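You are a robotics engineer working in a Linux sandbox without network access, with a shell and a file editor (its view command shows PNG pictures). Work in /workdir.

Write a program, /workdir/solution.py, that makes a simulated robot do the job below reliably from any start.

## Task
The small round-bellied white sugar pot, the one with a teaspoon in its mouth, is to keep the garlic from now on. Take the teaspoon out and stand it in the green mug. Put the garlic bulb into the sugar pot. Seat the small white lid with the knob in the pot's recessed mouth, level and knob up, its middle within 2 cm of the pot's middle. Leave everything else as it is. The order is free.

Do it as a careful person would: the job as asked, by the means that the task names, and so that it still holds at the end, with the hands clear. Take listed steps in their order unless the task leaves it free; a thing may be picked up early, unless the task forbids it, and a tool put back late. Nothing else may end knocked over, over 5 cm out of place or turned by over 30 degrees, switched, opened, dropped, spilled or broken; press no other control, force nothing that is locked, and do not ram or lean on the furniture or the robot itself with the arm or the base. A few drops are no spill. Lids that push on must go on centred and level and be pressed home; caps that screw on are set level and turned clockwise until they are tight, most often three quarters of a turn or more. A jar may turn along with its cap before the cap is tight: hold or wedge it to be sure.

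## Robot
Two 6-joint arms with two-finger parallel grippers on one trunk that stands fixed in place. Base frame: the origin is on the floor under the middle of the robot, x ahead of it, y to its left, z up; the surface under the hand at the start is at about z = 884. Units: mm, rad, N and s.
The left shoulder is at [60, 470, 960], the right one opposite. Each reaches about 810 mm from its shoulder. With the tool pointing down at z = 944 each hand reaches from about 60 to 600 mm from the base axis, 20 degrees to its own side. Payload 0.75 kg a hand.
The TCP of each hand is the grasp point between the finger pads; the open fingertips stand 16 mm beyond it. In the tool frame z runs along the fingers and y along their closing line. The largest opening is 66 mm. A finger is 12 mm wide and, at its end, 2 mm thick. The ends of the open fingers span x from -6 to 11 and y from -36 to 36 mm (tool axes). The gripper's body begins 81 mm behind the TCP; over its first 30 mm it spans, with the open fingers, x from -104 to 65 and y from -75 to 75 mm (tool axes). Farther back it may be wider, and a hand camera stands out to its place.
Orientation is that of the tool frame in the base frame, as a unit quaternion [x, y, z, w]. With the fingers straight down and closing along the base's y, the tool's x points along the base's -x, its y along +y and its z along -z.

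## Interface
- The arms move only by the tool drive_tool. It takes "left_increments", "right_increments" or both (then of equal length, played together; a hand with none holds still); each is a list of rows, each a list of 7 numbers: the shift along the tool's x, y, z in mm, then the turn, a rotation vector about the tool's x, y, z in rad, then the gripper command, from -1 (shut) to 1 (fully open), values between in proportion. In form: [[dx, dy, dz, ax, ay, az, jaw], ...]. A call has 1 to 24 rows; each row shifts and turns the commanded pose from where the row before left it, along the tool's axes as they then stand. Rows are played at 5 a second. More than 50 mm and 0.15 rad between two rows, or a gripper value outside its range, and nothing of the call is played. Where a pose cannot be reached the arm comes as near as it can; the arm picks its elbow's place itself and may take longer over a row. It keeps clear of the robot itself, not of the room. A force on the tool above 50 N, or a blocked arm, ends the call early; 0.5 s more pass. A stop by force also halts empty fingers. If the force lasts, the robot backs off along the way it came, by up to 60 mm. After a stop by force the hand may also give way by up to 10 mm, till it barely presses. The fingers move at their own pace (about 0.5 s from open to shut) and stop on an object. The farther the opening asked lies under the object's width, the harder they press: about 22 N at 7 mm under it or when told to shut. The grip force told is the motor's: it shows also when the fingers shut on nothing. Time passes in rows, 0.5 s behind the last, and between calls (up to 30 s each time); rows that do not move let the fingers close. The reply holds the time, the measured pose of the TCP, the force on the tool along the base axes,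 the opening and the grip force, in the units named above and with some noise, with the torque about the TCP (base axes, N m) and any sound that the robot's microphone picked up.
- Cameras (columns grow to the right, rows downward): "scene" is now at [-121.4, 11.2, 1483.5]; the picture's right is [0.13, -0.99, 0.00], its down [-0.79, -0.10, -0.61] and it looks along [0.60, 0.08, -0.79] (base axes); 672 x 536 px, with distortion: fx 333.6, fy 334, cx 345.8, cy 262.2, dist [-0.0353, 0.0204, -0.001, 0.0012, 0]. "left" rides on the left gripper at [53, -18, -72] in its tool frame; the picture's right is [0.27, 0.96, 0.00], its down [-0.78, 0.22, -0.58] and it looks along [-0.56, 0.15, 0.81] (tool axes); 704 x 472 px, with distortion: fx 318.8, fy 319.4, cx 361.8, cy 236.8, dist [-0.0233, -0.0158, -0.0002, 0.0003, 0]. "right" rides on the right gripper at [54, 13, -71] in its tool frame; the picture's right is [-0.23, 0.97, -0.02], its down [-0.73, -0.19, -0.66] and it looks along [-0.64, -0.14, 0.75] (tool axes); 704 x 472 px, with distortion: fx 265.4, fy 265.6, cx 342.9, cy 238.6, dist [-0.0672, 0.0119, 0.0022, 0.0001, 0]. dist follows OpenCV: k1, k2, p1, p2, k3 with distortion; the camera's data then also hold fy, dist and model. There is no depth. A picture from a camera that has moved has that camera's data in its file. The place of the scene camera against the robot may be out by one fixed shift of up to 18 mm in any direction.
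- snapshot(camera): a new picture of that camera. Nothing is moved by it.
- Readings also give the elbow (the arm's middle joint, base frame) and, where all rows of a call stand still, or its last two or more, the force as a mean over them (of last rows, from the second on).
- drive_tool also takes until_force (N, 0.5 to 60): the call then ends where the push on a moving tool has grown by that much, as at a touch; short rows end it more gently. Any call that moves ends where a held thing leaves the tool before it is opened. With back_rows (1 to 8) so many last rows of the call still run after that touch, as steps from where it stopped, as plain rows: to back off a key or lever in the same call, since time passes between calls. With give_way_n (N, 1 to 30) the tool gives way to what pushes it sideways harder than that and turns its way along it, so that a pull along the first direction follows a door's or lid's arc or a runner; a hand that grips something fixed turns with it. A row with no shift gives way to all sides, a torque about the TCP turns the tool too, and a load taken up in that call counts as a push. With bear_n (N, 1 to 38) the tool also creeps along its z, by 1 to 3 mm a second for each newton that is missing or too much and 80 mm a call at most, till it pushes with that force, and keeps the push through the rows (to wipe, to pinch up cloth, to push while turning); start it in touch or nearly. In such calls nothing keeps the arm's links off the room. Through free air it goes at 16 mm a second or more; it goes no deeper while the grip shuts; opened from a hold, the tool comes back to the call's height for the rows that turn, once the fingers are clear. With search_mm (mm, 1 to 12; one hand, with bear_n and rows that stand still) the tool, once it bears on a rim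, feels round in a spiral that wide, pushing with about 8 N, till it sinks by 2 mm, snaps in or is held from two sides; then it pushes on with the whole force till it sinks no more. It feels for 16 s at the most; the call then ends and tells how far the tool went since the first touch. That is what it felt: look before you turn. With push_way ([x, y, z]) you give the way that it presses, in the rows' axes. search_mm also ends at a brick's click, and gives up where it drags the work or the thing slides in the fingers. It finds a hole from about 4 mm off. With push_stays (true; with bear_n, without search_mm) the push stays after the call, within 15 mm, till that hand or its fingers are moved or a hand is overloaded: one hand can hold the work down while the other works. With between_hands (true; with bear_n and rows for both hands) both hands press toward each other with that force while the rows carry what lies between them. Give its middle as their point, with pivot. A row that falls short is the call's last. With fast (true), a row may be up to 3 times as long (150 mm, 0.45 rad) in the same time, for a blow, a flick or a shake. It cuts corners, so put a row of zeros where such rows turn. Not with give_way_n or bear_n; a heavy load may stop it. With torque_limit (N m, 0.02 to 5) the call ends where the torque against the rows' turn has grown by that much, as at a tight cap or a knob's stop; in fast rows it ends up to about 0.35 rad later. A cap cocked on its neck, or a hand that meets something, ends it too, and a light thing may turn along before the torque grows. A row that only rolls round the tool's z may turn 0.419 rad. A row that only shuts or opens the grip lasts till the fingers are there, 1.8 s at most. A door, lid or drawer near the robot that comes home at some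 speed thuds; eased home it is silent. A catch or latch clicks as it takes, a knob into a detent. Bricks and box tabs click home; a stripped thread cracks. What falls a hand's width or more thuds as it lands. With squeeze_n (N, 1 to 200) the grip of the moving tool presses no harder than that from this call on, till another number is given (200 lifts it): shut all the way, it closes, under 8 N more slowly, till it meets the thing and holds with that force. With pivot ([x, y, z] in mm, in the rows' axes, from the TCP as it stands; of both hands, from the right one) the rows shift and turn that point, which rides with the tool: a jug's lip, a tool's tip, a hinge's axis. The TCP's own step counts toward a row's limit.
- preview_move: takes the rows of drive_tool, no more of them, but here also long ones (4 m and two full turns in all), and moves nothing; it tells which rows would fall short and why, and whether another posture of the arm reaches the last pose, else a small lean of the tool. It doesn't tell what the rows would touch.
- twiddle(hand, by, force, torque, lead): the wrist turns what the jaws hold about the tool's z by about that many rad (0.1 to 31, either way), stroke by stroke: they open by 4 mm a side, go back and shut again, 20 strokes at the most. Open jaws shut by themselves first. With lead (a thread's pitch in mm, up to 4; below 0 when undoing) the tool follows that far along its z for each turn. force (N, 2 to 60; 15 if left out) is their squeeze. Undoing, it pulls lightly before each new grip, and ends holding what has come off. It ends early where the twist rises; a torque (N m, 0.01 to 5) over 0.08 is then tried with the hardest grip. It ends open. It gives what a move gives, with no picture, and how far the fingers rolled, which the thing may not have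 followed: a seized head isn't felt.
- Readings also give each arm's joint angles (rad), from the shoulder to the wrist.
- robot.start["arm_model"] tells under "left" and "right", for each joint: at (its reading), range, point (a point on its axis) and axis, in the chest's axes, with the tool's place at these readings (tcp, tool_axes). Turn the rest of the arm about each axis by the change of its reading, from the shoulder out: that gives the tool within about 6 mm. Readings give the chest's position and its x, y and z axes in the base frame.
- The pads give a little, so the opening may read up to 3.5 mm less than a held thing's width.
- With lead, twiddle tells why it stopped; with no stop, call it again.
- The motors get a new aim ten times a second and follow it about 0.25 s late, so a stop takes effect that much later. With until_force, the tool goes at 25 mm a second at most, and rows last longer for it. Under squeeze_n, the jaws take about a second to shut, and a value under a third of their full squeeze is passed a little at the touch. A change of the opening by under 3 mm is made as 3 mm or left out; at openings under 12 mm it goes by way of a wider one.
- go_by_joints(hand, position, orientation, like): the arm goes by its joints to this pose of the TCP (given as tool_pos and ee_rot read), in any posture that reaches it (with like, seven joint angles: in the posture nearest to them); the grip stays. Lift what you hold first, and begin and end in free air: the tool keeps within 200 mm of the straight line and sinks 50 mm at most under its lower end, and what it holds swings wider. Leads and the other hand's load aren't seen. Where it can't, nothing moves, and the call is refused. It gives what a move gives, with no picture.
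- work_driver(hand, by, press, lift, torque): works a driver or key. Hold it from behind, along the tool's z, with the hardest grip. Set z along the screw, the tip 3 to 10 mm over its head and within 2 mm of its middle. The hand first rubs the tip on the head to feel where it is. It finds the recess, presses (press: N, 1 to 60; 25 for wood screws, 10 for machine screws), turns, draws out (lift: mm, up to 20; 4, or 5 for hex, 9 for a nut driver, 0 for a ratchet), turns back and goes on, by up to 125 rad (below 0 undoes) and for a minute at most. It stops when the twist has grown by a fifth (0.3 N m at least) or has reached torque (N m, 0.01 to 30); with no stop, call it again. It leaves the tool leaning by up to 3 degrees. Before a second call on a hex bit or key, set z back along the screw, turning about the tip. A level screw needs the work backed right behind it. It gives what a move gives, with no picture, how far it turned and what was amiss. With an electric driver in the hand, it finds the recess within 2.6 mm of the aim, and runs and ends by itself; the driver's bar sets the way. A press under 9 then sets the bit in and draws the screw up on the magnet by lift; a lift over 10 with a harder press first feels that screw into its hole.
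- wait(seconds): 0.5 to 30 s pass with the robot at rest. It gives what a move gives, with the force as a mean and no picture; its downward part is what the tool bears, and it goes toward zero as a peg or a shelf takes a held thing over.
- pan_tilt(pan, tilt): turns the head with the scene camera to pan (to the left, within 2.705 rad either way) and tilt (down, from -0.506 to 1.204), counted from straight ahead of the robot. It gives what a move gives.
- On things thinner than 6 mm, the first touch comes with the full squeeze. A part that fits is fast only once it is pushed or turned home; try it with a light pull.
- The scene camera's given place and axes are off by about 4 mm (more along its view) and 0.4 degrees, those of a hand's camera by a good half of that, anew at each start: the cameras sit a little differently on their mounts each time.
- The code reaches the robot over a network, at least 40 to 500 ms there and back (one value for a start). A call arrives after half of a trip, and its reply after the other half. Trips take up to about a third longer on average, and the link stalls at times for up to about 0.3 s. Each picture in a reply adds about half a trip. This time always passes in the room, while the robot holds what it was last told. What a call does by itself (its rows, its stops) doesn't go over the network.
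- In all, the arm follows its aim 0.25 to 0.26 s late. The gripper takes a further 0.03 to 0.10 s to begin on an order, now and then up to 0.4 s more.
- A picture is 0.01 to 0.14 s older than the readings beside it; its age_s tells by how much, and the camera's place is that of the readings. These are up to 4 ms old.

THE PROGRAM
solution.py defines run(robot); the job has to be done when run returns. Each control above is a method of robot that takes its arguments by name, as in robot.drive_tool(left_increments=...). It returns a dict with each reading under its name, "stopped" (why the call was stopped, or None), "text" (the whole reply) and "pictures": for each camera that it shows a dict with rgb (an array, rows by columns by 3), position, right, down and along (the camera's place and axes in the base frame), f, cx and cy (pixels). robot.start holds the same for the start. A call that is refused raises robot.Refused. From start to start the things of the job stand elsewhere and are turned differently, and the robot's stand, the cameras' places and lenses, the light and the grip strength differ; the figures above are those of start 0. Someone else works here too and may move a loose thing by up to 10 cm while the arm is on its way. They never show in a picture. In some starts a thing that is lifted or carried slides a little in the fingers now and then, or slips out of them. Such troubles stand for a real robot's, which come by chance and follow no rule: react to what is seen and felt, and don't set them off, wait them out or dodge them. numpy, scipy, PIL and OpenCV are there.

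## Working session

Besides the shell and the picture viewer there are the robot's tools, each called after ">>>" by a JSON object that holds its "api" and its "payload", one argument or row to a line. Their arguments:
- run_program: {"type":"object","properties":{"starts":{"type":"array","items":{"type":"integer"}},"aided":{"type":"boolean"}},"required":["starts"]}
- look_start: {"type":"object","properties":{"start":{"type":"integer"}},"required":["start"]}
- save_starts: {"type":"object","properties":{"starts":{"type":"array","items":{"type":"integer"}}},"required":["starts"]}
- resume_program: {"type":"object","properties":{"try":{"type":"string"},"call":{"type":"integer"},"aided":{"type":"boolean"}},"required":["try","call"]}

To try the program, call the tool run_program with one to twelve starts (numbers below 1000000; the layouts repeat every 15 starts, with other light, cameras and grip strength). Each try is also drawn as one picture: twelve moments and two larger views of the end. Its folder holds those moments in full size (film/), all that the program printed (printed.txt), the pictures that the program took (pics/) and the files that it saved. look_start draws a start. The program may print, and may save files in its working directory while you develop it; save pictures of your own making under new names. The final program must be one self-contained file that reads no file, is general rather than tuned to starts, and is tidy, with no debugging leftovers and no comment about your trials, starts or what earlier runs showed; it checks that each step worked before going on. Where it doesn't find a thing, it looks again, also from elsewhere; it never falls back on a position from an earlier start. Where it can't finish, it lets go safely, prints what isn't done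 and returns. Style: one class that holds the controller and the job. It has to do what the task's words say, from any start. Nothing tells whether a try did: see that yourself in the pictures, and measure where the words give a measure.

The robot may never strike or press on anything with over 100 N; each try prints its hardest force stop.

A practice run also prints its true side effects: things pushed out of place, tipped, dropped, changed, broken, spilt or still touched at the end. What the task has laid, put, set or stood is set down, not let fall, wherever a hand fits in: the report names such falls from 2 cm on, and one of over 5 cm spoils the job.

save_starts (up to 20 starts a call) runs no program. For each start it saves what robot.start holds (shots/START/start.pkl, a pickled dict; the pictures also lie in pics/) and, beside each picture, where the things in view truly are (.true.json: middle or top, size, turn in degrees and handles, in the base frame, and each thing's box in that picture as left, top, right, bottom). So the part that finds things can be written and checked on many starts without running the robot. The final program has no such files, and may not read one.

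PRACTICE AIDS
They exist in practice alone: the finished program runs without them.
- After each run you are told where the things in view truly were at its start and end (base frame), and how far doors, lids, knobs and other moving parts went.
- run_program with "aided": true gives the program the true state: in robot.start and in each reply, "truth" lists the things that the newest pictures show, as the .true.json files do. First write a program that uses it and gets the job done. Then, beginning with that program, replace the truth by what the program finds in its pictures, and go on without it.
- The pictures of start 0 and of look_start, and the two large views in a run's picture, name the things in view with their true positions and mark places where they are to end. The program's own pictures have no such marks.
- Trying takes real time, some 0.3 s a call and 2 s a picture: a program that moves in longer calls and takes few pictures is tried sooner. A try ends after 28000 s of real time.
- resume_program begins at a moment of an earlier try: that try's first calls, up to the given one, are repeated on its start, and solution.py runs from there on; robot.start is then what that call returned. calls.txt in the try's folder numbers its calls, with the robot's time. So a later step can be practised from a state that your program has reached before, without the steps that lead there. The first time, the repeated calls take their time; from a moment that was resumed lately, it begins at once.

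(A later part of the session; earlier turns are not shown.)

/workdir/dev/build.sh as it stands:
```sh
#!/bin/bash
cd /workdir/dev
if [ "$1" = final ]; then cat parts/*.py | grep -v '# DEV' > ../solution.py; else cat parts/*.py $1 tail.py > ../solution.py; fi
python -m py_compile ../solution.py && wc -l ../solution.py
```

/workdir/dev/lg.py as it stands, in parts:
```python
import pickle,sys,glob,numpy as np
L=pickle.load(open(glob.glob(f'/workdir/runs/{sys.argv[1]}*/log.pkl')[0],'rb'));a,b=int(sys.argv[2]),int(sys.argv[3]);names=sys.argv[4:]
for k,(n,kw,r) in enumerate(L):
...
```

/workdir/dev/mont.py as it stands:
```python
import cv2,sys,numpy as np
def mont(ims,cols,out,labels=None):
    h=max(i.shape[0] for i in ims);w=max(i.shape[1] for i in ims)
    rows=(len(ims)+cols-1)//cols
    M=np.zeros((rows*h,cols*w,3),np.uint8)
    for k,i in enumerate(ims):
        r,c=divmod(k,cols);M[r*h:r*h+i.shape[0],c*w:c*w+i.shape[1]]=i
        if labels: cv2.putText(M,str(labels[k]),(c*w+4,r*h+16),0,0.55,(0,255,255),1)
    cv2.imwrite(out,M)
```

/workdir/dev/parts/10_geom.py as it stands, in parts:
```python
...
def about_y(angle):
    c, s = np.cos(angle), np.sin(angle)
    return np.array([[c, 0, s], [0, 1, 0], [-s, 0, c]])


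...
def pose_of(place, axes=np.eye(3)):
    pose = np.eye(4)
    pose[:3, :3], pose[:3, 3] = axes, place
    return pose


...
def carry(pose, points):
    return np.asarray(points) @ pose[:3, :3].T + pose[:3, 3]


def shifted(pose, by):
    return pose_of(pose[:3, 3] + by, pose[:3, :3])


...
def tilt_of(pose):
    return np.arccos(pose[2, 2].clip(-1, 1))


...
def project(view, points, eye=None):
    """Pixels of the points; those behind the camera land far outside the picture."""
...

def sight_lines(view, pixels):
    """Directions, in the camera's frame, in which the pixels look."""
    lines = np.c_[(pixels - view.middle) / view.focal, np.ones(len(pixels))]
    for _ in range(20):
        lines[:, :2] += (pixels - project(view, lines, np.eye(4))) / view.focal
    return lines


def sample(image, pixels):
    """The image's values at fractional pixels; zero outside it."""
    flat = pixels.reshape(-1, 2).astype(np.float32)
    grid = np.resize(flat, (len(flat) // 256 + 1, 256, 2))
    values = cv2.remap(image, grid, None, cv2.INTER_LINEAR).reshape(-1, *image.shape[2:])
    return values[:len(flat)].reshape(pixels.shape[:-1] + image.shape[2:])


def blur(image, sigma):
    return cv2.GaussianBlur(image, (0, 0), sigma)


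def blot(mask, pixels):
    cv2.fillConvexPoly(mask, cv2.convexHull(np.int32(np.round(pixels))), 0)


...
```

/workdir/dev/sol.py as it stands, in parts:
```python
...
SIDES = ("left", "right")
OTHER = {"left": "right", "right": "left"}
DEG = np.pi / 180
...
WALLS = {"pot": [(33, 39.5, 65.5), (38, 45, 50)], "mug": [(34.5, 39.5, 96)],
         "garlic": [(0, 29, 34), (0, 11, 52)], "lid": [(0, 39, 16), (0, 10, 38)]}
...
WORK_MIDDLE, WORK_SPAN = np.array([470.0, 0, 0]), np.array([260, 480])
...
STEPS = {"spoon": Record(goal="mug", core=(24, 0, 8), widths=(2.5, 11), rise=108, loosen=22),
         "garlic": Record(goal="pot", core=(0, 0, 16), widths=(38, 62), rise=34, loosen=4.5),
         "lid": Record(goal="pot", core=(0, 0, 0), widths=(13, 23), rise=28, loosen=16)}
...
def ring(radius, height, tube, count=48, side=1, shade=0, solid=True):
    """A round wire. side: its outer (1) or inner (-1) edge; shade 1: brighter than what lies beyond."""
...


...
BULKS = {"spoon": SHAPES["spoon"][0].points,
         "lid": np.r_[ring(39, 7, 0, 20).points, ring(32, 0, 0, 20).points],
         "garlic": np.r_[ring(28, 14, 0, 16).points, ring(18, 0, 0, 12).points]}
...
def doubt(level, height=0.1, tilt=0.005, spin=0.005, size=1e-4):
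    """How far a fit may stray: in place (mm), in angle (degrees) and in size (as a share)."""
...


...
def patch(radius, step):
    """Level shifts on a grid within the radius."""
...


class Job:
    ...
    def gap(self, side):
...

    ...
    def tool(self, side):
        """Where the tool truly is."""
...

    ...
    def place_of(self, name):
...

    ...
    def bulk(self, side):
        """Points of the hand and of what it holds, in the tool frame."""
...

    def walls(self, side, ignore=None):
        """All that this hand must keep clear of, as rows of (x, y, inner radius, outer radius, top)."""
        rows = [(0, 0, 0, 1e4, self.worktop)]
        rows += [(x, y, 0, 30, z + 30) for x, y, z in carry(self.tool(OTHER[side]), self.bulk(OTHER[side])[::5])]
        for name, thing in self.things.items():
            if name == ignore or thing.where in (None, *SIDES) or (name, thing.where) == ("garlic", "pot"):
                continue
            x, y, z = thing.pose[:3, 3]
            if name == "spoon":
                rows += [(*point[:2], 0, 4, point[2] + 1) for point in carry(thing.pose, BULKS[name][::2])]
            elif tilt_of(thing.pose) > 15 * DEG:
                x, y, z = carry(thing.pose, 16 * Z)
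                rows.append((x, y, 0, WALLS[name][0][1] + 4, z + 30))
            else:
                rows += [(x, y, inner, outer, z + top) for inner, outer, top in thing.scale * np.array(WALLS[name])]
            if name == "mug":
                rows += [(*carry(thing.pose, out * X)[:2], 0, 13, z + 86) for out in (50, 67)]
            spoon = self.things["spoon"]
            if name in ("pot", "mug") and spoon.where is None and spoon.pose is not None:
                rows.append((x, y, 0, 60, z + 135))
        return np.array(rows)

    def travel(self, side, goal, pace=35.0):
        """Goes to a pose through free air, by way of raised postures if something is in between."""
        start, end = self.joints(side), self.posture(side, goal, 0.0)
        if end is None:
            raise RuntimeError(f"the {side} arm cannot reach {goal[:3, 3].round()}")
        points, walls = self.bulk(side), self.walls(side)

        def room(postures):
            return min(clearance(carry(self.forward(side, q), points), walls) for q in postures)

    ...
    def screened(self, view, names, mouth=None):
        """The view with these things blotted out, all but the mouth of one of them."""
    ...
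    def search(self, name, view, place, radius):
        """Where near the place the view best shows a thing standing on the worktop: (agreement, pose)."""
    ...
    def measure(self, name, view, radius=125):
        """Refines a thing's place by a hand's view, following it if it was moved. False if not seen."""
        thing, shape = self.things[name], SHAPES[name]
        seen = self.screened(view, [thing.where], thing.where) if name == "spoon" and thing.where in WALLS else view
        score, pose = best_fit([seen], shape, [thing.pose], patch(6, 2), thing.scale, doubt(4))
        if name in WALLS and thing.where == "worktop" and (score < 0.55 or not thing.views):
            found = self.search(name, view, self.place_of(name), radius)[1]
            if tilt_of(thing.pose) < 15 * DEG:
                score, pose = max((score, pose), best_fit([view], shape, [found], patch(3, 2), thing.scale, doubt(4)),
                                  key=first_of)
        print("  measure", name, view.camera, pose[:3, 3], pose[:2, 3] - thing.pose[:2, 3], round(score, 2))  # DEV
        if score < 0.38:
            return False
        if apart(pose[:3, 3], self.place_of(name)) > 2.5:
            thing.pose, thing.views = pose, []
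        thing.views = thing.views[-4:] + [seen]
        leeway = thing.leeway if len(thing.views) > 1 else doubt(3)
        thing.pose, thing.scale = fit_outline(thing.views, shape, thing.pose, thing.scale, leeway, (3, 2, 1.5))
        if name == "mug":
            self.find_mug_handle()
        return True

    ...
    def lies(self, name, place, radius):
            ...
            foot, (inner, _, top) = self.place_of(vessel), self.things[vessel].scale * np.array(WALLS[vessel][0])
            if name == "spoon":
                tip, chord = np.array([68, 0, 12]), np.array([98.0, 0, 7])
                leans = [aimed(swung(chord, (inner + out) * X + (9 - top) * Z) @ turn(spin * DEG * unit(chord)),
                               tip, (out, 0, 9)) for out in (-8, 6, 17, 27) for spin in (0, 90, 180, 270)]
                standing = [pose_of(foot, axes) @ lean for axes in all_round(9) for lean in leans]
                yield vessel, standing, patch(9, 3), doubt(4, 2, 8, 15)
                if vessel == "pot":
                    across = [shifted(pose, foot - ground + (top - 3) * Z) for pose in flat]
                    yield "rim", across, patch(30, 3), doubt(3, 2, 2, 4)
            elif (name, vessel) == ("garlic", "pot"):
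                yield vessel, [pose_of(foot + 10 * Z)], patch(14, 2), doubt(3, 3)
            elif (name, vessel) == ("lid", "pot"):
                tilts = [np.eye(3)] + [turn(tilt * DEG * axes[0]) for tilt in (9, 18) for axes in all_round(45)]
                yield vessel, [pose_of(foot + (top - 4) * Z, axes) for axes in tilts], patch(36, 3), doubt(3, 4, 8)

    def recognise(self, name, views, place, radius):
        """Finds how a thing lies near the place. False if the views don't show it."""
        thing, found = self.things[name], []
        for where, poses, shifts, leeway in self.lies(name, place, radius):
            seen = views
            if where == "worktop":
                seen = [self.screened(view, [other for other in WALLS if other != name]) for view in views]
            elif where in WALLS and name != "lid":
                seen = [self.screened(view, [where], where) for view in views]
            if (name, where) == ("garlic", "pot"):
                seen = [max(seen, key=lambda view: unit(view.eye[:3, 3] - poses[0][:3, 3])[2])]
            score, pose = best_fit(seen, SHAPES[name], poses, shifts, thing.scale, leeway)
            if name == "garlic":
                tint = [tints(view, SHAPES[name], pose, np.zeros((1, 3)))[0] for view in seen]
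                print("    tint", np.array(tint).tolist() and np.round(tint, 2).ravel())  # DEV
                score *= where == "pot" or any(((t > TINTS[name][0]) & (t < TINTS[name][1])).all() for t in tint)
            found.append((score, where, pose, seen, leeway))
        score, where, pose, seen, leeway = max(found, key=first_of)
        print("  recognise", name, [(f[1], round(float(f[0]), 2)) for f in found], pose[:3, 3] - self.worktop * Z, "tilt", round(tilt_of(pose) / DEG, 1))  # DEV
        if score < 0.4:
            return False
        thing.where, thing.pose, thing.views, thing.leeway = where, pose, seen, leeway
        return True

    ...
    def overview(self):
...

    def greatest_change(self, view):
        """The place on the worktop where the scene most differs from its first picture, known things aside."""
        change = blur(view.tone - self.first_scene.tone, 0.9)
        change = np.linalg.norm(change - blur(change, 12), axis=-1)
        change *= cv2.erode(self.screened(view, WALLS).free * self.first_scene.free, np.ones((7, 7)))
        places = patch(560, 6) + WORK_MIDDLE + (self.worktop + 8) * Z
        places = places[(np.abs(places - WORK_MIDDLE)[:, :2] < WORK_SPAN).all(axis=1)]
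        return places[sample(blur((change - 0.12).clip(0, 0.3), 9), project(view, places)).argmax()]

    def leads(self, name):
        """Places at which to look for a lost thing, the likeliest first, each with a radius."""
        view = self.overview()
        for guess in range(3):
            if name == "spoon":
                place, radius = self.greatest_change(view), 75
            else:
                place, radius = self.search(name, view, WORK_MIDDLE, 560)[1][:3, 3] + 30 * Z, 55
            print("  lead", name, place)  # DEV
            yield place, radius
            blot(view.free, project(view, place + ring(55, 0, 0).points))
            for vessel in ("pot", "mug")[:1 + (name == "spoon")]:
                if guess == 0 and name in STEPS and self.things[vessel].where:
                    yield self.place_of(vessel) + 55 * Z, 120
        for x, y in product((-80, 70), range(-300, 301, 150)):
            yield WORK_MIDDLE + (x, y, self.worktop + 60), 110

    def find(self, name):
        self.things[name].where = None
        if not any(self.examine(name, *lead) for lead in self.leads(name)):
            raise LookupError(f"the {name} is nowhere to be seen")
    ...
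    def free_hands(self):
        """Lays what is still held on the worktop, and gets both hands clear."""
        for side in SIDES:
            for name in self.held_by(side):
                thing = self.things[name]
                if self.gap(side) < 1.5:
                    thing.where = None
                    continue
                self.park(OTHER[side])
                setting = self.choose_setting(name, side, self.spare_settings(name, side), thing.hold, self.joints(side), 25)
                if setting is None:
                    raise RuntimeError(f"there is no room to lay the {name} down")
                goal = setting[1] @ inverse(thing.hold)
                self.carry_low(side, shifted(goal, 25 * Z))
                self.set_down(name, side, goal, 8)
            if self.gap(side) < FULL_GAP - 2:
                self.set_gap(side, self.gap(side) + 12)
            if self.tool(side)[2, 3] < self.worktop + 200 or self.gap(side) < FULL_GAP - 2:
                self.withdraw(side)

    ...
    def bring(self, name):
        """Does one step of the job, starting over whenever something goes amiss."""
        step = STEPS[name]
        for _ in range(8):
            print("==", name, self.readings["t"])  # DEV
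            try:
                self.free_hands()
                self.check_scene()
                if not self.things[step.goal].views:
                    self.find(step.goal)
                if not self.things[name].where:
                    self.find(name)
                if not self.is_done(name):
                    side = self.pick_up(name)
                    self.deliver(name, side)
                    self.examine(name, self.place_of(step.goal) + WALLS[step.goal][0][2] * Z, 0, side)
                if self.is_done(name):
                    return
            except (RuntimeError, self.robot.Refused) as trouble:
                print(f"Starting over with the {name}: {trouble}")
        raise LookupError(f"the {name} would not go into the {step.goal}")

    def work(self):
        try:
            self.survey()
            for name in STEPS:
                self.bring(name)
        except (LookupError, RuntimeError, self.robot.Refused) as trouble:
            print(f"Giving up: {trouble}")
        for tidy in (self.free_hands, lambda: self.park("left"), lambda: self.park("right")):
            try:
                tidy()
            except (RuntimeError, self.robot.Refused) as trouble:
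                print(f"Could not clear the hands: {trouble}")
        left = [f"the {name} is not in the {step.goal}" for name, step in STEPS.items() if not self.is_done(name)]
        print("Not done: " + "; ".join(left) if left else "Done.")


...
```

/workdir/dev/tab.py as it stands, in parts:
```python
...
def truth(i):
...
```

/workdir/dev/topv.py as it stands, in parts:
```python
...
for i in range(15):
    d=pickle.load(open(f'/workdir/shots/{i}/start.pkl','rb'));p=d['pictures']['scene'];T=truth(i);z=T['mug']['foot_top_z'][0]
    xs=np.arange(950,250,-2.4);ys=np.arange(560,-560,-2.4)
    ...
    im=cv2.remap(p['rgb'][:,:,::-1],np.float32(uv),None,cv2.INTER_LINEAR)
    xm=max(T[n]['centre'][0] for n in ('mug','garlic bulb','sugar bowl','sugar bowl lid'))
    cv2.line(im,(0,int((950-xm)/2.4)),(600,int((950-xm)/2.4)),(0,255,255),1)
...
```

View /workdir/dev/m0.png

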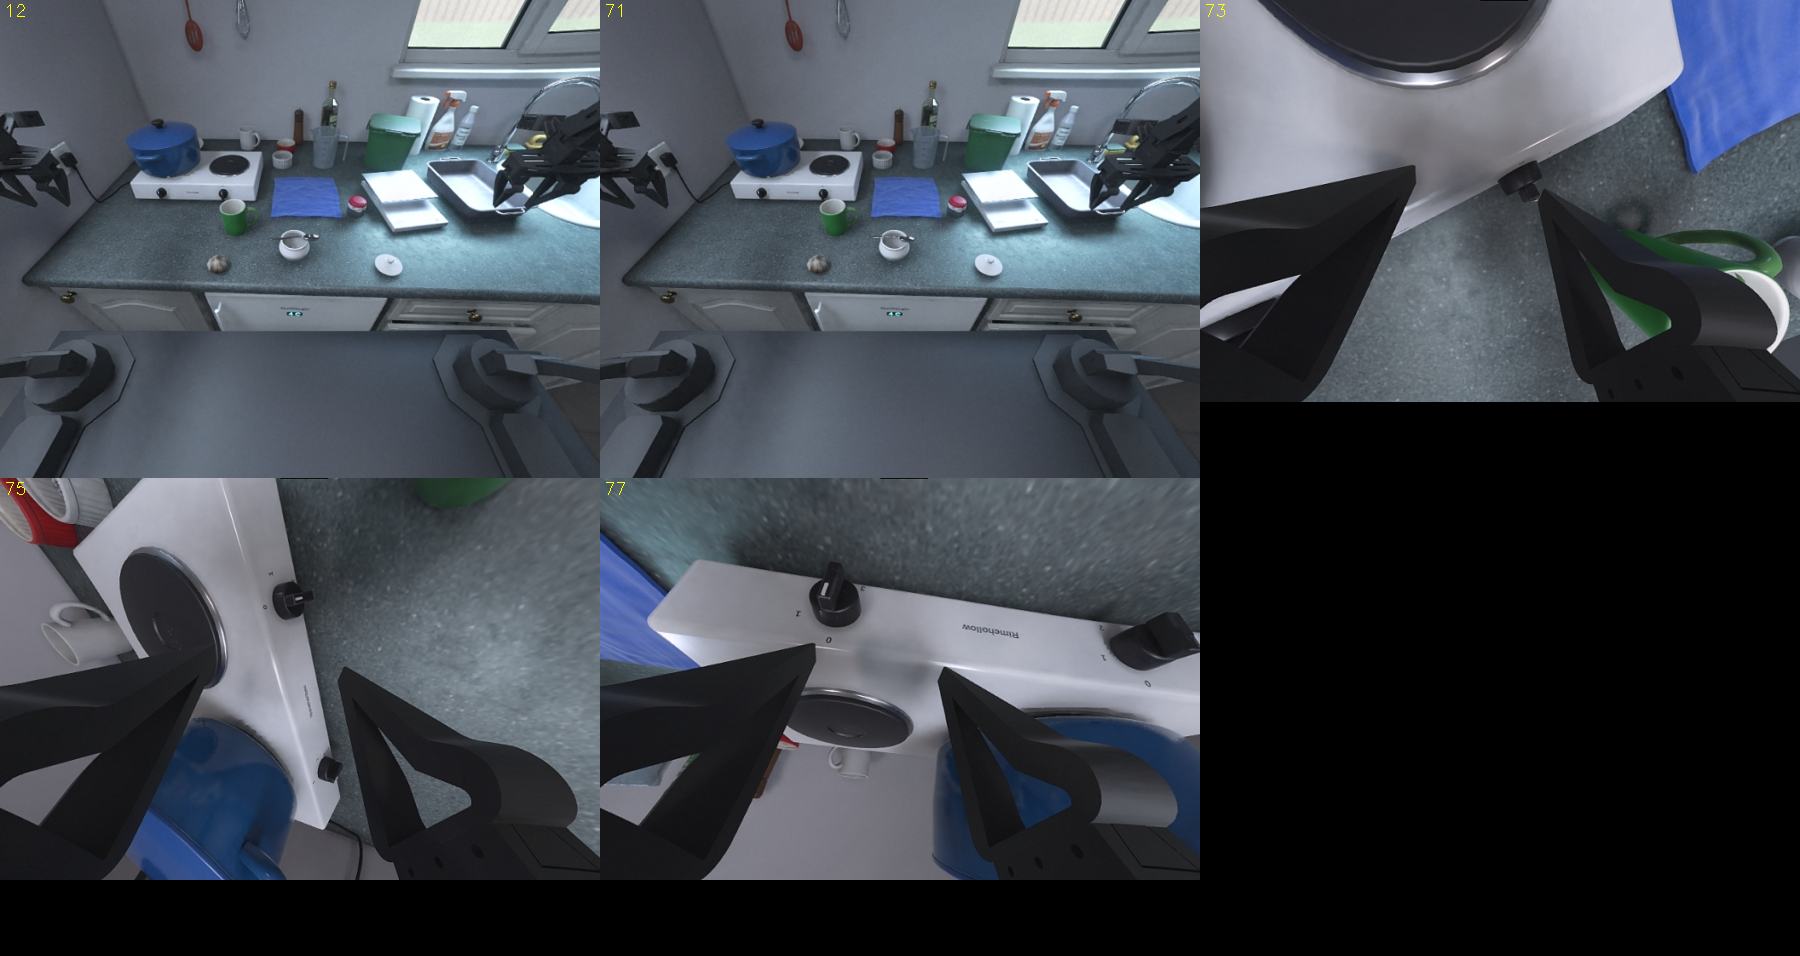

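```bash
cd /workdir/dev; sed -i "s/z=T\['mug'\]\['foot_top_z'\]\[0\]/z=min(t['foot_top_z'][0] for n,t in T.items() if 'foot_top_z' in t and n in ('mug','garlic bulb','sugar bowl','sugar bowl lid'))/; s/xm=max(T\[n\]\['centre'\]\[0\] for n in ('mug','garlic bulb','sugar bowl','sugar bowl lid'))/xm=max(T.get(n,{}).get('centre',T.get(n,{}).get('top',[0]))[0] for n in ('mug','garlic bulb','sugar bowl','sugar bowl lid'))/" topv.py; python topv.py
```

```text
(no output)
```

View /workdir/dev/m0.png

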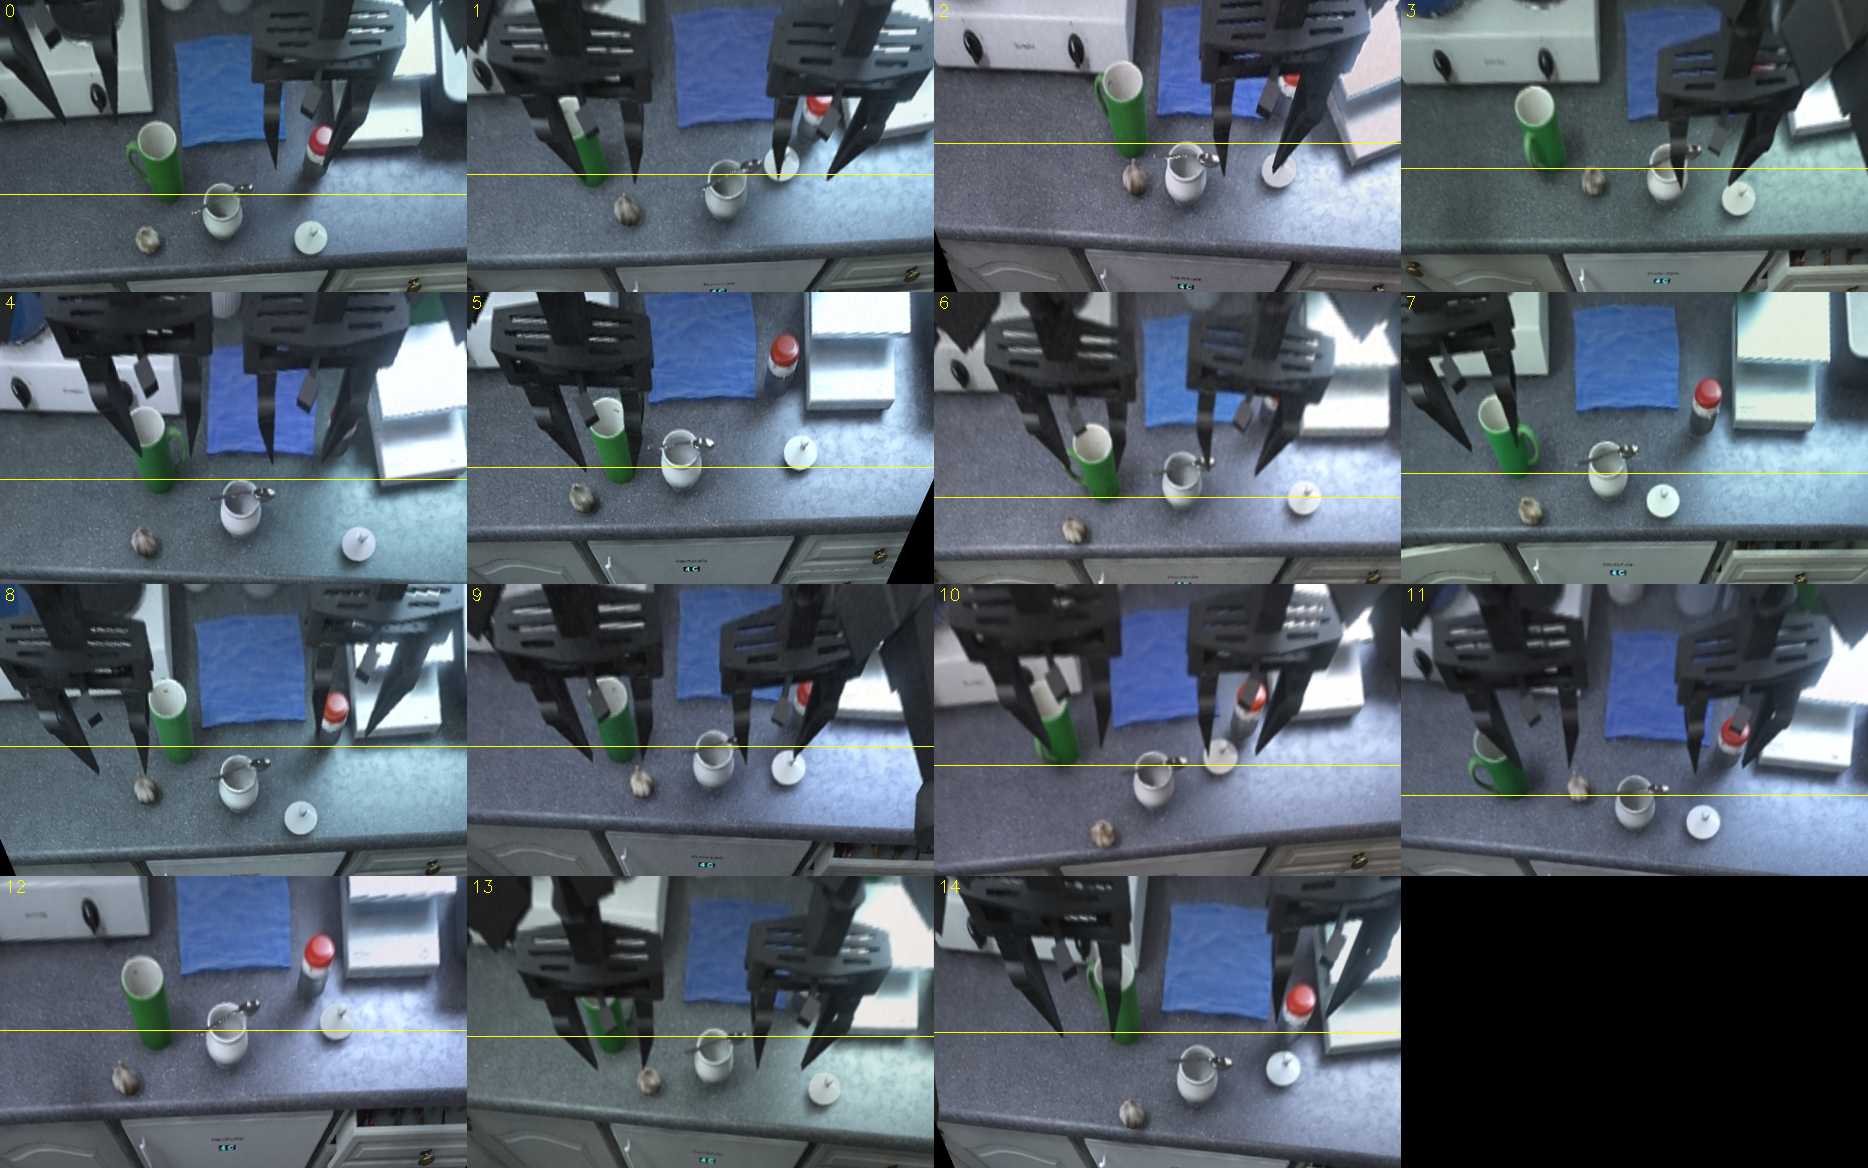

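```bash
cd /workdir/dev; python - <<'E'
import re
def sub(f,a,b):
    s=open('parts/'+f).read(); assert s.count(a)==1,(f,a,s.count(a)); open('parts/'+f,'w').write(s.replace(a,b))
open('ed.py','w').write('''def sub(f,a,b):
    f=__import__('glob').glob('/workdir/dev/parts/'+f+'*')[0]
    s=open(f).read(); assert s.count(a)==1,(f,a,s.count(a)); open(f,'w').write(s.replace(a,b))
def method(f,name,new):
    import re
    f=__import__('glob').glob('/workdir/dev/parts/'+f+'*')[0]
    s=open(f).read(); m=re.search(r'^( *)def '+name+r'\\(',s,re.M); ind=m.group(1)
    e=re.compile(r'\\n+(?= {0,%d}\\S)|\\n*\\Z'%len(ind)).search(s,m.end())
    if not new: open(f,'w').write(s[:m.start()]+s[e.end():]); return
    open(f,'w').write(s[:m.start()]+new.strip('\\n')+s[e.start():])
''')
from ed import *
method('10','sight_lines','')
method('40','walls','''
    def walls(self, side, ignore=None):
        """All that this hand must keep clear of, as rows of (x, y, inner radius, outer radius, top)."""
        rows = [(0, 0, 0, 1e4, self.worktop), (-1e5, 0, 1e5 + self.free_depth(), 2e5, self.worktop + 190)]
        rows += [(x, y, 0, 30, z + 30) for x, y, z in carry(self.tool(OTHER[side]), self.bulk(OTHER[side])[::5])]
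        for name, thing in self.things.items():
            if name == ignore or thing.pose is None or thing.where in SIDES or (name, thing.where) == ("garlic", "pot"):
                continue
            x, y, z = thing.pose[:3, 3]
            if thing.where is None:
                rows.append((x, y, 0, 150, self.worktop + (WALLS[name][0][2] if name in WALLS else 0)))
                continue
            if name == "spoon":
                rows += [(*point[:2], 0, 4, point[2] + 1) for point in carry(thing.pose, BULKS[name][::2])]
            elif tilt_of(thing.pose) > 15 * DEG:
                x, y, z = carry(thing.pose, 16 * Z)
                rows.append((x, y, 0, WALLS[name][0][1] + 4, z + 30))
            else:
                rows += [(x, y, inner, outer, z + top) for inner, outer, top in thing.scale * np.array(WALLS[name])]
            if name == "mug":
                rows += [(*carry(thing.pose, out * X)[:2], 0, 13, z + 86) for out in (50, 67)]
            spoon = self.things["spoon"]
            if name in ("pot", "mug") and spoon.where is None and spoon.pose is not None:
                rows.append((x, y, 0, 60, z + 135))
        return np.array(rows)

    def free_depth(self):
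        """How far ahead the worktop counts as free: tall things may stand behind those of the job."""
        depths = [thing.pose[0, 3] for thing in self.things.values() if thing.where == "worktop"]
        return max(depths, default=WORK_MIDDLE[0]) + 115
''')
sub('50','> 2.5:\n            thing.pose, thing.views = pose, []','> (2.5 if len(thing.views) > 2 else 7):\n            thing.pose, thing.views = pose, []')
method('50','greatest_change','''
    def greatest_change(self, view, place, radius):
        """Where near the place the worktop most differs from its first picture, known things aside."""
        change = blur(view.tone - self.first_scene.tone, 0.9)
        change = np.linalg.norm(change - blur(change, 12), axis=-1)
        change *= cv2.erode(self.screened(view, WALLS).free * self.first_scene.free, np.ones((7, 7)))
        places = patch(radius, 6) + (*place[:2], self.worktop + 8)
        places = places[places[:, 0] < self.free_depth()]
        return places[sample(blur((change - 0.12).clip(0, 0.3), 9), project(view, places)).argmax()]
''')
method('50','leads','''
    def leads(self, name):
        """Places at which to look for a lost thing, the likeliest first, each with a radius."""
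        last, view = np.r_[self.place_of(name)[:2], self.worktop + 40], self.overview()
        if name == "spoon":
            yield last, 70
        for guess in range(3):
            if name == "spoon":
                place, radius = self.greatest_change(view, last, 250), 70
            else:
                place, radius = self.search(name, view, last, 250 * (guess + 1))[1][:3, 3] + 30 * Z, 55
            print("  lead", name, place)  # DEV
            yield place, radius
            blot(view.free, project(view, place + ring(55, 0, 0).points))
            for vessel in ("pot", "mug")[:1 + (name == "spoon")]:
                if guess == 0 and name in STEPS and self.things[vessel].where:
                    yield self.place_of(vessel) + 55 * Z, 120
        for y in range(-300, 301, 150):
            yield np.array([self.free_depth() - 170, y, self.worktop + 60]), 130
''')
sub('60','''                if self.gap(side) < 1.5:
                    thing.where = None''','''                if self.gap(side) < STEPS[name].widths[0]:
                    thing.where, thing.pose = None, self.tool(side) @ thing.hold''')
sub('50','''                    across = [shifted(pose, foot - ground + (top - 3) * Z) for pose in flat]
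                    yield "rim", across, patch(30, 3), doubt(3, 2, 2, 4)''','''                    across = [shifted(pose @ pose_of(0 * Z, about_y(pitch * DEG)), foot - ground + (top - 3) * Z)
                              for pose in flat for pitch in (0, 12)]
                    yield "rim", across, patch(30, 3), doubt(3, 3, 4, 4)''')
E
./build.sh; cat > sm.py <<'E'
# short summary of runs: python sm.py 014
import sys,glob,re,pickle,numpy as np
for d in sorted(glob.glob(f'/workdir/runs/{sys.argv[1]}*/'),key=lambda d:int(re.findall(r'start(\d+)',d)[0])):
    try: t=open(d+'out.txt').read()
    except Exception: continue
    t=re.sub(r'\[\d+ (left|right|scene)\] ','',t)
    print('##',d.split('/')[-2])
    low={}
    for l in t.splitlines():
        l=l.strip()
        if l.startswith('measure'):
            n=l.split()[1];low.setdefault(n,[]).append(float(l.split()[-1]))
            dd=np.array(re.findall(r'\[([^\]]*)\]',l)[1].split(),float)
            if np.hypot(*dd)>6: print('  ',l)
        elif l.startswith(('recognise','Starting','Giving','Not done','Done','lead','Could','Trace','File','DROP','truth')) or 'Error' in l: print('  ',re.sub(r"[(',)]",'',l)[:150])
        elif l.startswith('hold') and (float(l.split()[1])<0.45 or np.abs(np.array(re.findall(r'\[([^\]]*)\]',l)[0].split(),float)).max()>3.5): print('  ',l)
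    print('   low',{k:min(v) for k,v in low.items()})
E
```

```text
1348 ../solution.py
```

>>> {"api": "run_program", "payload": {
  "starts": [1,3,4,5,6,7,8,9],
  "aided": true
}}

```text
start 1: the program ran to its end; ended at 279 s after 162 calls; force stops 0; side effects: none; picture: runs/014_start1/film.png
truly, at the start (base frame, mm): teaspoon middle [432.0, -47.0, 999.0], turned -71.0 degrees; mug top [516.0, 261.0, 933.0], turned 32.0 degrees; garlic bulb middle [410.0, 176.0, 953.0], turned 111.0 degrees; sugar bowl middle [432.0, -47.0, 960.0], turned -71.0 degrees; sugar bowl lid middle [527.0, -179.0, 945.0], turned -130.0 degrees; mug middle [532.0, 271.0, 975.0], turned 32.0 degrees; dial middle [612.0, -248.0, 975.0], turned to 0.0 degrees (shut 0.0, open 355.0); kitchen timer middle [612.0, -248.0, 944.0], turned -36.0 degrees
truly, at the end (base frame, mm): teaspoon middle [530.0, 254.0, 995.0], turned 161.0 degrees; mug top [516.0, 261.0, 933.0], turned 32.0 degrees; garlic bulb middle [431.0, -46.0, 961.0], turned 95.0 degrees; sugar bowl middle [432.0, -47.0, 960.0], turned -71.0 degrees; sugar bowl lid middle [432.0, -48.0, 1005.0], turned -113.0 degrees; mug middle [532.0, 271.0, 975.0], turned 32.0 degrees; kitchen scale tare button middle [623.0, -498.0, 951.0], slid to -0.0 (shut 0.0, open 2.0); left hot plate heat dial middle [677.0, 480.0, 971.0], turned to 210.0 degrees (shut 210.0, open 0.0); hot plate plug middle [652.0, 749.0, 1111.0], turned 2.0 degrees
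truly, parts that move: dial turns from 0 (shut) to 355 (open) degrees: 0 at the start, 0 to 0 on the way, 0 at the end; right hot plate heat dial turns from 210 (shut) to 0 (open) degrees: 210 at the start, 210 to 210 on the way, 210 at the end; kitchen scale tare button slides from 0 (shut) to 2 (open) mm: -0 at the start, -0 to -0 on the way, -0 at the end; left hot plate heat dial turns from 210 (shut) to 0 (open) degrees: 210 at the start, 210 to 210 on the way, 210 at the end; left unit top drawer slides from 0 (shut) to 389 (open) mm: 0 at the start, 0 to 0 on the way, 0 at the end
cpu 28

start 3: the program did not end by itself; ended at 251 s after 135 calls; force stops 0; side effects: sugar bowl lid is still touched; picture: runs/014_start3/film.png
truly, at the start (base frame, mm): teaspoon middle [485.0, -78.0, 988.0], turned -76.0 degrees; mug top [561.0, 194.0, 924.0], turned 159.0 degrees; garlic bulb middle [493.0, 90.0, 943.0], turned -43.0 degrees; sugar bowl middle [485.0, -78.0, 950.0], turned -76.0 degrees; sugar bowl lid middle [464.0, -249.0, 935.0], turned 54.0 degrees; mug middle [545.0, 200.0, 965.0], turned 159.0 degrees
truly, at the end (base frame, mm): teaspoon middle [574.0, 183.0, 985.0], turned 136.0 degrees; mug top [561.0, 194.0, 924.0], turned 159.0 degrees; garlic bulb middle [488.0, -81.0, 951.0], turned -60.0 degrees; sugar bowl middle [486.0, -77.0, 950.0], turned -76.0 degrees; sugar bowl lid middle [487.0, -80.0, 1027.0], turned 72.0 degrees; dial middle [695.0, -283.0, 965.0], turned to 0.0 degrees (shut 0.0, open 355.0); mug middle [545.0, 200.0, 965.0], turned 159.0 degrees; kitchen timer middle [695.0, -283.0, 934.0], turned -41.0 degrees; dish cloth middle [783.0, -109.0, 920.0], its own corners [[646.0, 11.0, 922.0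], [660.0, -238.0, 920.0], [913.0, -225.0, 920.0], [898.0, 23.0, 922.0]], 100% lying open; right hot plate heat dial middle [723.0, 191.0, 960.0], turned to 210.0 degrees (shut 210.0, open 0.0)
truly, parts that move: dial turns from 0 (shut) to 355 (open) degrees: 0 at the start, 0 to 0 on the way, 0 at the end; kitchen scale tare button slides from 0 (shut) to 2 (open) mm: -0 at the start, -0 to -0 on the way, -0 at the end; right hot plate heat dial turns from 210 (shut) to 0 (open) degrees: 210 at the start, 210 to 210 on the way, 210 at the end; left hot plate heat dial turns from 210 (shut) to 0 (open) degrees: 210 at the start, 210 to 210 on the way, 210 at the end; left unit top drawer slides from 0 (shut) to 380 (open) mm: 66.7 at the start, 66.7 to 66.7 on the way, 66.7 at the end

start 4: the program ran to its end; ended at 484 s after 259 calls; force stops 0; side effects: none; picture: runs/014_start4/film.png
truly, at the start (base frame, mm): teaspoon middle [386.0, -27.0, 978.0], turned -92.0 degrees; mug top [497.0, 162.0, 915.0], turned -82.0 degrees; garlic bulb middle [333.0, 193.0, 933.0], turned 104.0 degrees; sugar bowl middle [386.0, -27.0, 940.0], turned -92.0 degrees; sugar bowl lid middle [338.0, -301.0, 926.0], turned -76.0 degrees; mug middle [499.0, 144.0, 955.0], turned -82.0 degrees; dial middle [579.0, -251.0, 955.0], turned to 0.0 degrees (shut 0.0, open 355.0); kitchen timer middle [579.0, -251.0, 925.0], turned -67.0 degrees; right hot plate heat dial middle [635.0, 226.0, 951.0], turned to 210.0 degrees (shut 210.0, open 0.0)
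truly, at the end (base frame, mm): teaspoon middle [504.0, 157.0, 972.0], turned 145.0 degrees; mug top [497.0, 162.0, 915.0], turned -82.0 degrees; garlic bulb middle [387.0, -25.0, 941.0], turned 95.0 degrees; sugar bowl middle [385.0, -28.0, 940.0], turned -92.0 degrees; sugar bowl lid middle [385.0, -28.0, 985.0], turned -30.0 degrees; kitchen scale tare button middle [523.0, -515.0, 932.0], slid to -0.0 (shut 0.0, open 2.0); left hot plate heat dial middle [643.0, 456.0, 951.0], turned to 210.0 degrees (shut 210.0, open 0.0); hot plate plug middle [639.0, 719.0, 1088.0], turned -2.0 degrees; dial middle [579.0, -251.0, 955.0], turned to 0.0 degrees (shut 0.0, open 355.0); kitchen scale middle [633.0, -432.0, 936.0], turned -81.0 degrees; mug middle [499.0, 144.0, 955.0], turned -82.0 degrees; kitchen timer middle [579.0, -251.0, 925.0], turned -67.0 degrees
truly, parts that move: dial turns from 0 (shut) to 355 (open) degrees: 0 at the start, 0 to 0 on the way, 0 at the end; right hot plate heat dial turns from 210 (shut) to 0 (open) degrees: 210 at the start, 210 to 210 on the way, 210 at the end; left hot plate heat dial turns from 210 (shut) to 0 (open) degrees: 210 at the start, 210 to 210 on the way, 210 at the end; kitchen scale tare button slides from 0 (shut) to 2 (open) mm: -0 at the start, -0 to -0 on the way, -0 at the end; left unit top drawer slides from 0 (shut) to 380 (open) mm: 0 at the start, 0 to 0 on the way, 0 at the end; left unit second drawer slides from 0 (shut) to 380 (open) mm: 26.6 at the start, 26.6 to 26.6 on the way, 26.6 at the end
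cpu 41

start 5: the program ran to its end; ended at 451 s after 216 calls; force stops 0; side effects: none; picture: runs/014_start5/film.png
truly, at the start (base frame, mm): teaspoon middle [477.0, 46.0, 978.0], turned -95.0 degrees; garlic bulb middle [419.0, 273.0, 933.0], turned -64.0 degrees; sugar bowl middle [477.0, 46.0, 940.0], turned -95.0 degrees; sugar bowl lid middle [530.0, -229.0, 926.0], turned -63.0 degrees; mug middle [519.0, 182.0, 955.0], turned -22.0 degrees; kitchen scale tare button middle [658.0, -408.0, 932.0], slid to -0.0 (shut 0.0, open 2.0)
truly, at the end (base frame, mm): teaspoon middle [510.0, 184.0, 972.0], turned 154.0 degrees; garlic bulb middle [477.0, 47.0, 941.0], turned -80.0 degrees; sugar bowl middle [477.0, 46.0, 940.0], turned -95.0 degrees; sugar bowl lid middle [623.0, 110.0, 926.0], turned -120.0 degrees; mug middle [519.0, 181.0, 955.0], turned -22.0 degrees
truly, parts that move: kitchen scale tare button slides from 0 (shut) to 2 (open) mm: -0 at the start, -0 to -0 on the way, -0 at the end; dial turns from 0 (shut) to 355 (open) degrees: 0 at the start, 0 to 0 on the way, 0 at the end; right hot plate heat dial turns from 210 (shut) to 0 (open) degrees: 210 at the start, 210 to 210 on the way, 210 at the end; left hot plate heat dial turns from 210 (shut) to 0 (open) degrees: 210 at the start, 210 to 210 on the way, 210 at the end; left unit top drawer slides from 0 (shut) to 380 (open) mm: 0 at the start, 0 to 0 on the way, 0 at the end; left unit second drawer slides from 0 (shut) to 380 (open) mm: 0 at the start, 0 to 0 on the way, 0 at the end
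cpu 38

start 6: the program did not end by itself; ended at 221 s after 107 calls; force stops 0; side effects: none; picture: runs/014_start6/film.png
truly, at the start (base frame, mm): teaspoon middle [436.0, -30.0, 955.0], turned -85.0 degrees; garlic bulb middle [347.0, 216.0, 911.0], turned 177.0 degrees; sugar bowl middle [436.0, -30.0, 918.0], turned -85.0 degrees; sugar bowl lid middle [429.0, -313.0, 904.0], turned 149.0 degrees; mug middle [458.0, 167.0, 932.0], turned 95.0 degrees; dial middle [627.0, -240.0, 933.0], turned to 0.0 degrees (shut 0.0, open 355.0)
truly, at the end (base frame, mm): teaspoon middle [421.0, -171.0, 893.0], turned -94.0 degrees; mug top [460.0, 150.0, 893.0], turned 95.0 degrees; garlic bulb middle [347.0, 216.0, 911.0], turned 177.0 degrees; sugar bowl middle [436.0, -30.0, 918.0], turned -85.0 degrees; sugar bowl lid middle [429.0, -313.0, 904.0], turned 149.0 degrees; dial middle [627.0, -240.0, 933.0], turned to 0.0 degrees (shut 0.0, open 355.0); kitchen timer middle [627.0, -240.0, 903.0], turned -50.0 degrees; mug middle [458.0, 167.0, 932.0], turned 95.0 degrees; dish cloth middle [724.0, -65.0, 889.0], its own corners [[591.0, 55.0, 891.0], [602.0, -188.0, 889.0], [848.0, -180.0, 889.0], [838.0, 63.0, 890.0]], 100% lying open; kitchen scale middle [715.0, -400.0, 913.0], turned -90.0 degrees; hot plate plug middle [653.0, 711.0, 1062.0], turned 0.0 degrees; left hot plate heat dial middle [668.0, 454.0, 928.0], turned to 210.0 degrees (shut 210.0, open 0.0)
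truly, parts that move: dial turns from 0 (shut) to 355 (open) degrees: 0 at the start, 0 to 0 on the way, 0 at the end; right hot plate heat dial turns from 210 (shut) to 0 (open) degrees: 210 at the start, 210 to 210 on the way, 210 at the end; left hot plate heat dial turns from 210 (shut) to 0 (open) degrees: 210 at the start, 210 to 210 on the way, 210 at the end; kitchen scale tare button slides from 0 (shut) to 1 (open) mm: -0 at the start, -0 to -0 on the way, -0 at the end; left unit top drawer slides from 0 (shut) to 371 (open) mm: 0 at the start, 0 to 0 on the way, 0 at the end

start 7: the program ran to its end; ended at 308 s after 157 calls; force stops 0; side effects: none; picture: runs/014_start7/film.png
truly, at the start (base frame, mm): teaspoon middle [461.0, 50.0, 954.0], turned -83.0 degrees; mug top [519.0, 265.0, 892.0], turned -107.0 degrees; garlic bulb middle [394.0, 229.0, 910.0], turned -63.0 degrees; sugar bowl middle [461.0, 49.0, 917.0], turned -83.0 degrees; sugar bowl lid middle [425.0, -77.0, 903.0], turned -176.0 degrees; mug middle [514.0, 248.0, 932.0], turned -107.0 degrees; kitchen scale tare button middle [620.0, -404.0, 909.0], slid to -0.0 (shut 0.0, open 1.0)
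truly, at the end (base frame, mm): teaspoon middle [525.0, 271.0, 948.0], turned -139.0 degrees; mug top [519.0, 265.0, 892.0], turned -107.0 degrees; garlic bulb middle [461.0, 51.0, 918.0], turned -61.0 degrees; sugar bowl middle [461.0, 49.0, 917.0], turned -83.0 degrees; sugar bowl lid middle [460.0, 49.0, 960.0], turned -169.0 degrees; mug middle [514.0, 248.0, 932.0], turned -107.0 degrees; kitchen scale tare button middle [620.0, -404.0, 909.0], slid to -0.0 (shut 0.0, open 1.0)
truly, parts that move: kitchen scale tare button slides from 0 (shut) to 1 (open) mm: -0 at the start, -0 to -0 on the way, -0 at the end; dial turns from 0 (shut) to 355 (open) degrees: 0 at the start, 0 to 0 on the way, 0 at the end; right hot plate heat dial turns from 210 (shut) to 0 (open) degrees: 210 at the start, 210 to 210 on the way, 210 at the end; left hot plate heat dial turns from 210 (shut) to 0 (open) degrees: 210 at the start, 210 to 210 on the way, 210 at the end; left unit top drawer slides from 0 (shut) to 370 (open) mm: 45.8 at the start, 45.8 to 45.8 on the way, 45.8 at the end
cpu 37

start 8: the program ran to its end; ended at 322 s after 159 calls; force stops 0; side effects: none; picture: runs/014_start8/film.png
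truly, at the start (base frame, mm): teaspoon middle [424.0, -20.0, 965.0], turned -79.0 degrees; mug top [543.0, 122.0, 902.0], turned 13.0 degrees; garlic bulb middle [433.0, 195.0, 921.0], turned -171.0 degrees; sugar bowl middle [424.0, -20.0, 927.0], turned -79.0 degrees; sugar bowl lid middle [377.0, -165.0, 913.0], turned 151.0 degrees; dial middle [578.0, -228.0, 942.0], turned to 0.0 degrees (shut 0.0, open 355.0); kitchen timer middle [578.0, -228.0, 912.0], turned -44.0 degrees; mug middle [560.0, 126.0, 942.0], turned 13.0 degrees
truly, at the end (base frame, mm): teaspoon middle [554.0, 106.0, 964.0], turned 124.0 degrees; mug top [543.0, 121.0, 902.0], turned 13.0 degrees; garlic bulb middle [420.0, -19.0, 928.0], turned 173.0 degrees; sugar bowl middle [422.0, -20.0, 927.0], turned -78.0 degrees; sugar bowl lid middle [421.0, -22.0, 971.0], turned 163.0 degrees; kitchen scale tare button middle [599.0, -447.0, 919.0], slid to -0.0 (shut 0.0, open 1.0); left hot plate heat dial middle [644.0, 467.0, 938.0], turned to 210.0 degrees (shut 210.0, open 0.0); hot plate plug middle [619.0, 723.0, 1071.0], turned 3.0 degrees; dial middle [578.0, -228.0, 942.0], turned to 0.0 degrees (shut 0.0, open 355.0)
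truly, parts that move: dial turns from 0 (shut) to 355 (open) degrees: 0 at the start, 0 to 0 on the way, 0 at the end; right hot plate heat dial turns from 210 (shut) to 0 (open) degrees: 210 at the start, 210 to 210 on the way, 210 at the end; left hot plate heat dial turns from 210 (shut) to 0 (open) degrees: 210 at the start, 210 to 210 on the way, 210 at the end; kitchen scale tare button slides from 0 (shut) to 1 (open) mm: -0 at the start, -0 to -0 on the way, -0 at the end; left unit top drawer slides from 0 (shut) to 371 (open) mm: 0 at the start, 0 to 0 on the way, 0 at the end
cpu 35

start 9: the program ran to its end; ended at 331 s after 158 calls; force stops 0; side effects: none; picture: runs/014_start9/film.png
truly, at the start (base frame, mm): teaspoon middle [472.0, -16.0, 973.0], turned -84.0 degrees; garlic bulb middle [444.0, 147.0, 928.0], turned -178.0 degrees; sugar bowl middle [472.0, -16.0, 935.0], turned -84.0 degrees; sugar bowl lid middle [491.0, -192.0, 921.0], turned 123.0 degrees; mug middle [559.0, 195.0, 950.0], turned -11.0 degrees; dial middle [609.0, -224.0, 950.0], turned to 0.0 degrees (shut 0.0, open 355.0); kitchen timer middle [609.0, -224.0, 920.0], turned -91.0 degrees
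truly, at the end (base frame, mm): teaspoon middle [548.0, 193.0, 967.0], turned 142.0 degrees; mug top [542.0, 199.0, 910.0], turned -11.0 degrees; garlic bulb middle [471.0, -16.0, 936.0], turned 174.0 degrees; sugar bowl middle [472.0, -16.0, 935.0], turned -84.0 degrees; sugar bowl lid middle [471.0, -15.0, 980.0], turned 141.0 degrees; kitchen scale tare button middle [627.0, -461.0, 927.0], slid to -0.0 (shut 0.0, open 2.0); mug middle [559.0, 195.0, 950.0], turned -11.0 degrees
truly, parts that move: dial turns from 0 (shut) to 355 (open) degrees: 0 at the start, 0 to 0 on the way, 0 at the end; kitchen scale tare button slides from 0 (shut) to 2 (open) mm: -0 at the start, -0 to -0 on the way, -0 at the end; right hot plate heat dial turns from 210 (shut) to 0 (open) degrees: 210 at the start, 210 to 210 on the way, 210 at the end; left hot plate heat dial turns from 210 (shut) to 0 (open) degrees: 210 at the start, 210 to 210 on the way, 210 at the end; left unit top drawer slides from 0 (shut) to 380 (open) mm: 63.8 at the start, 63.8 to 63.8 on the way, 63.8 at the end
cpu 31
```

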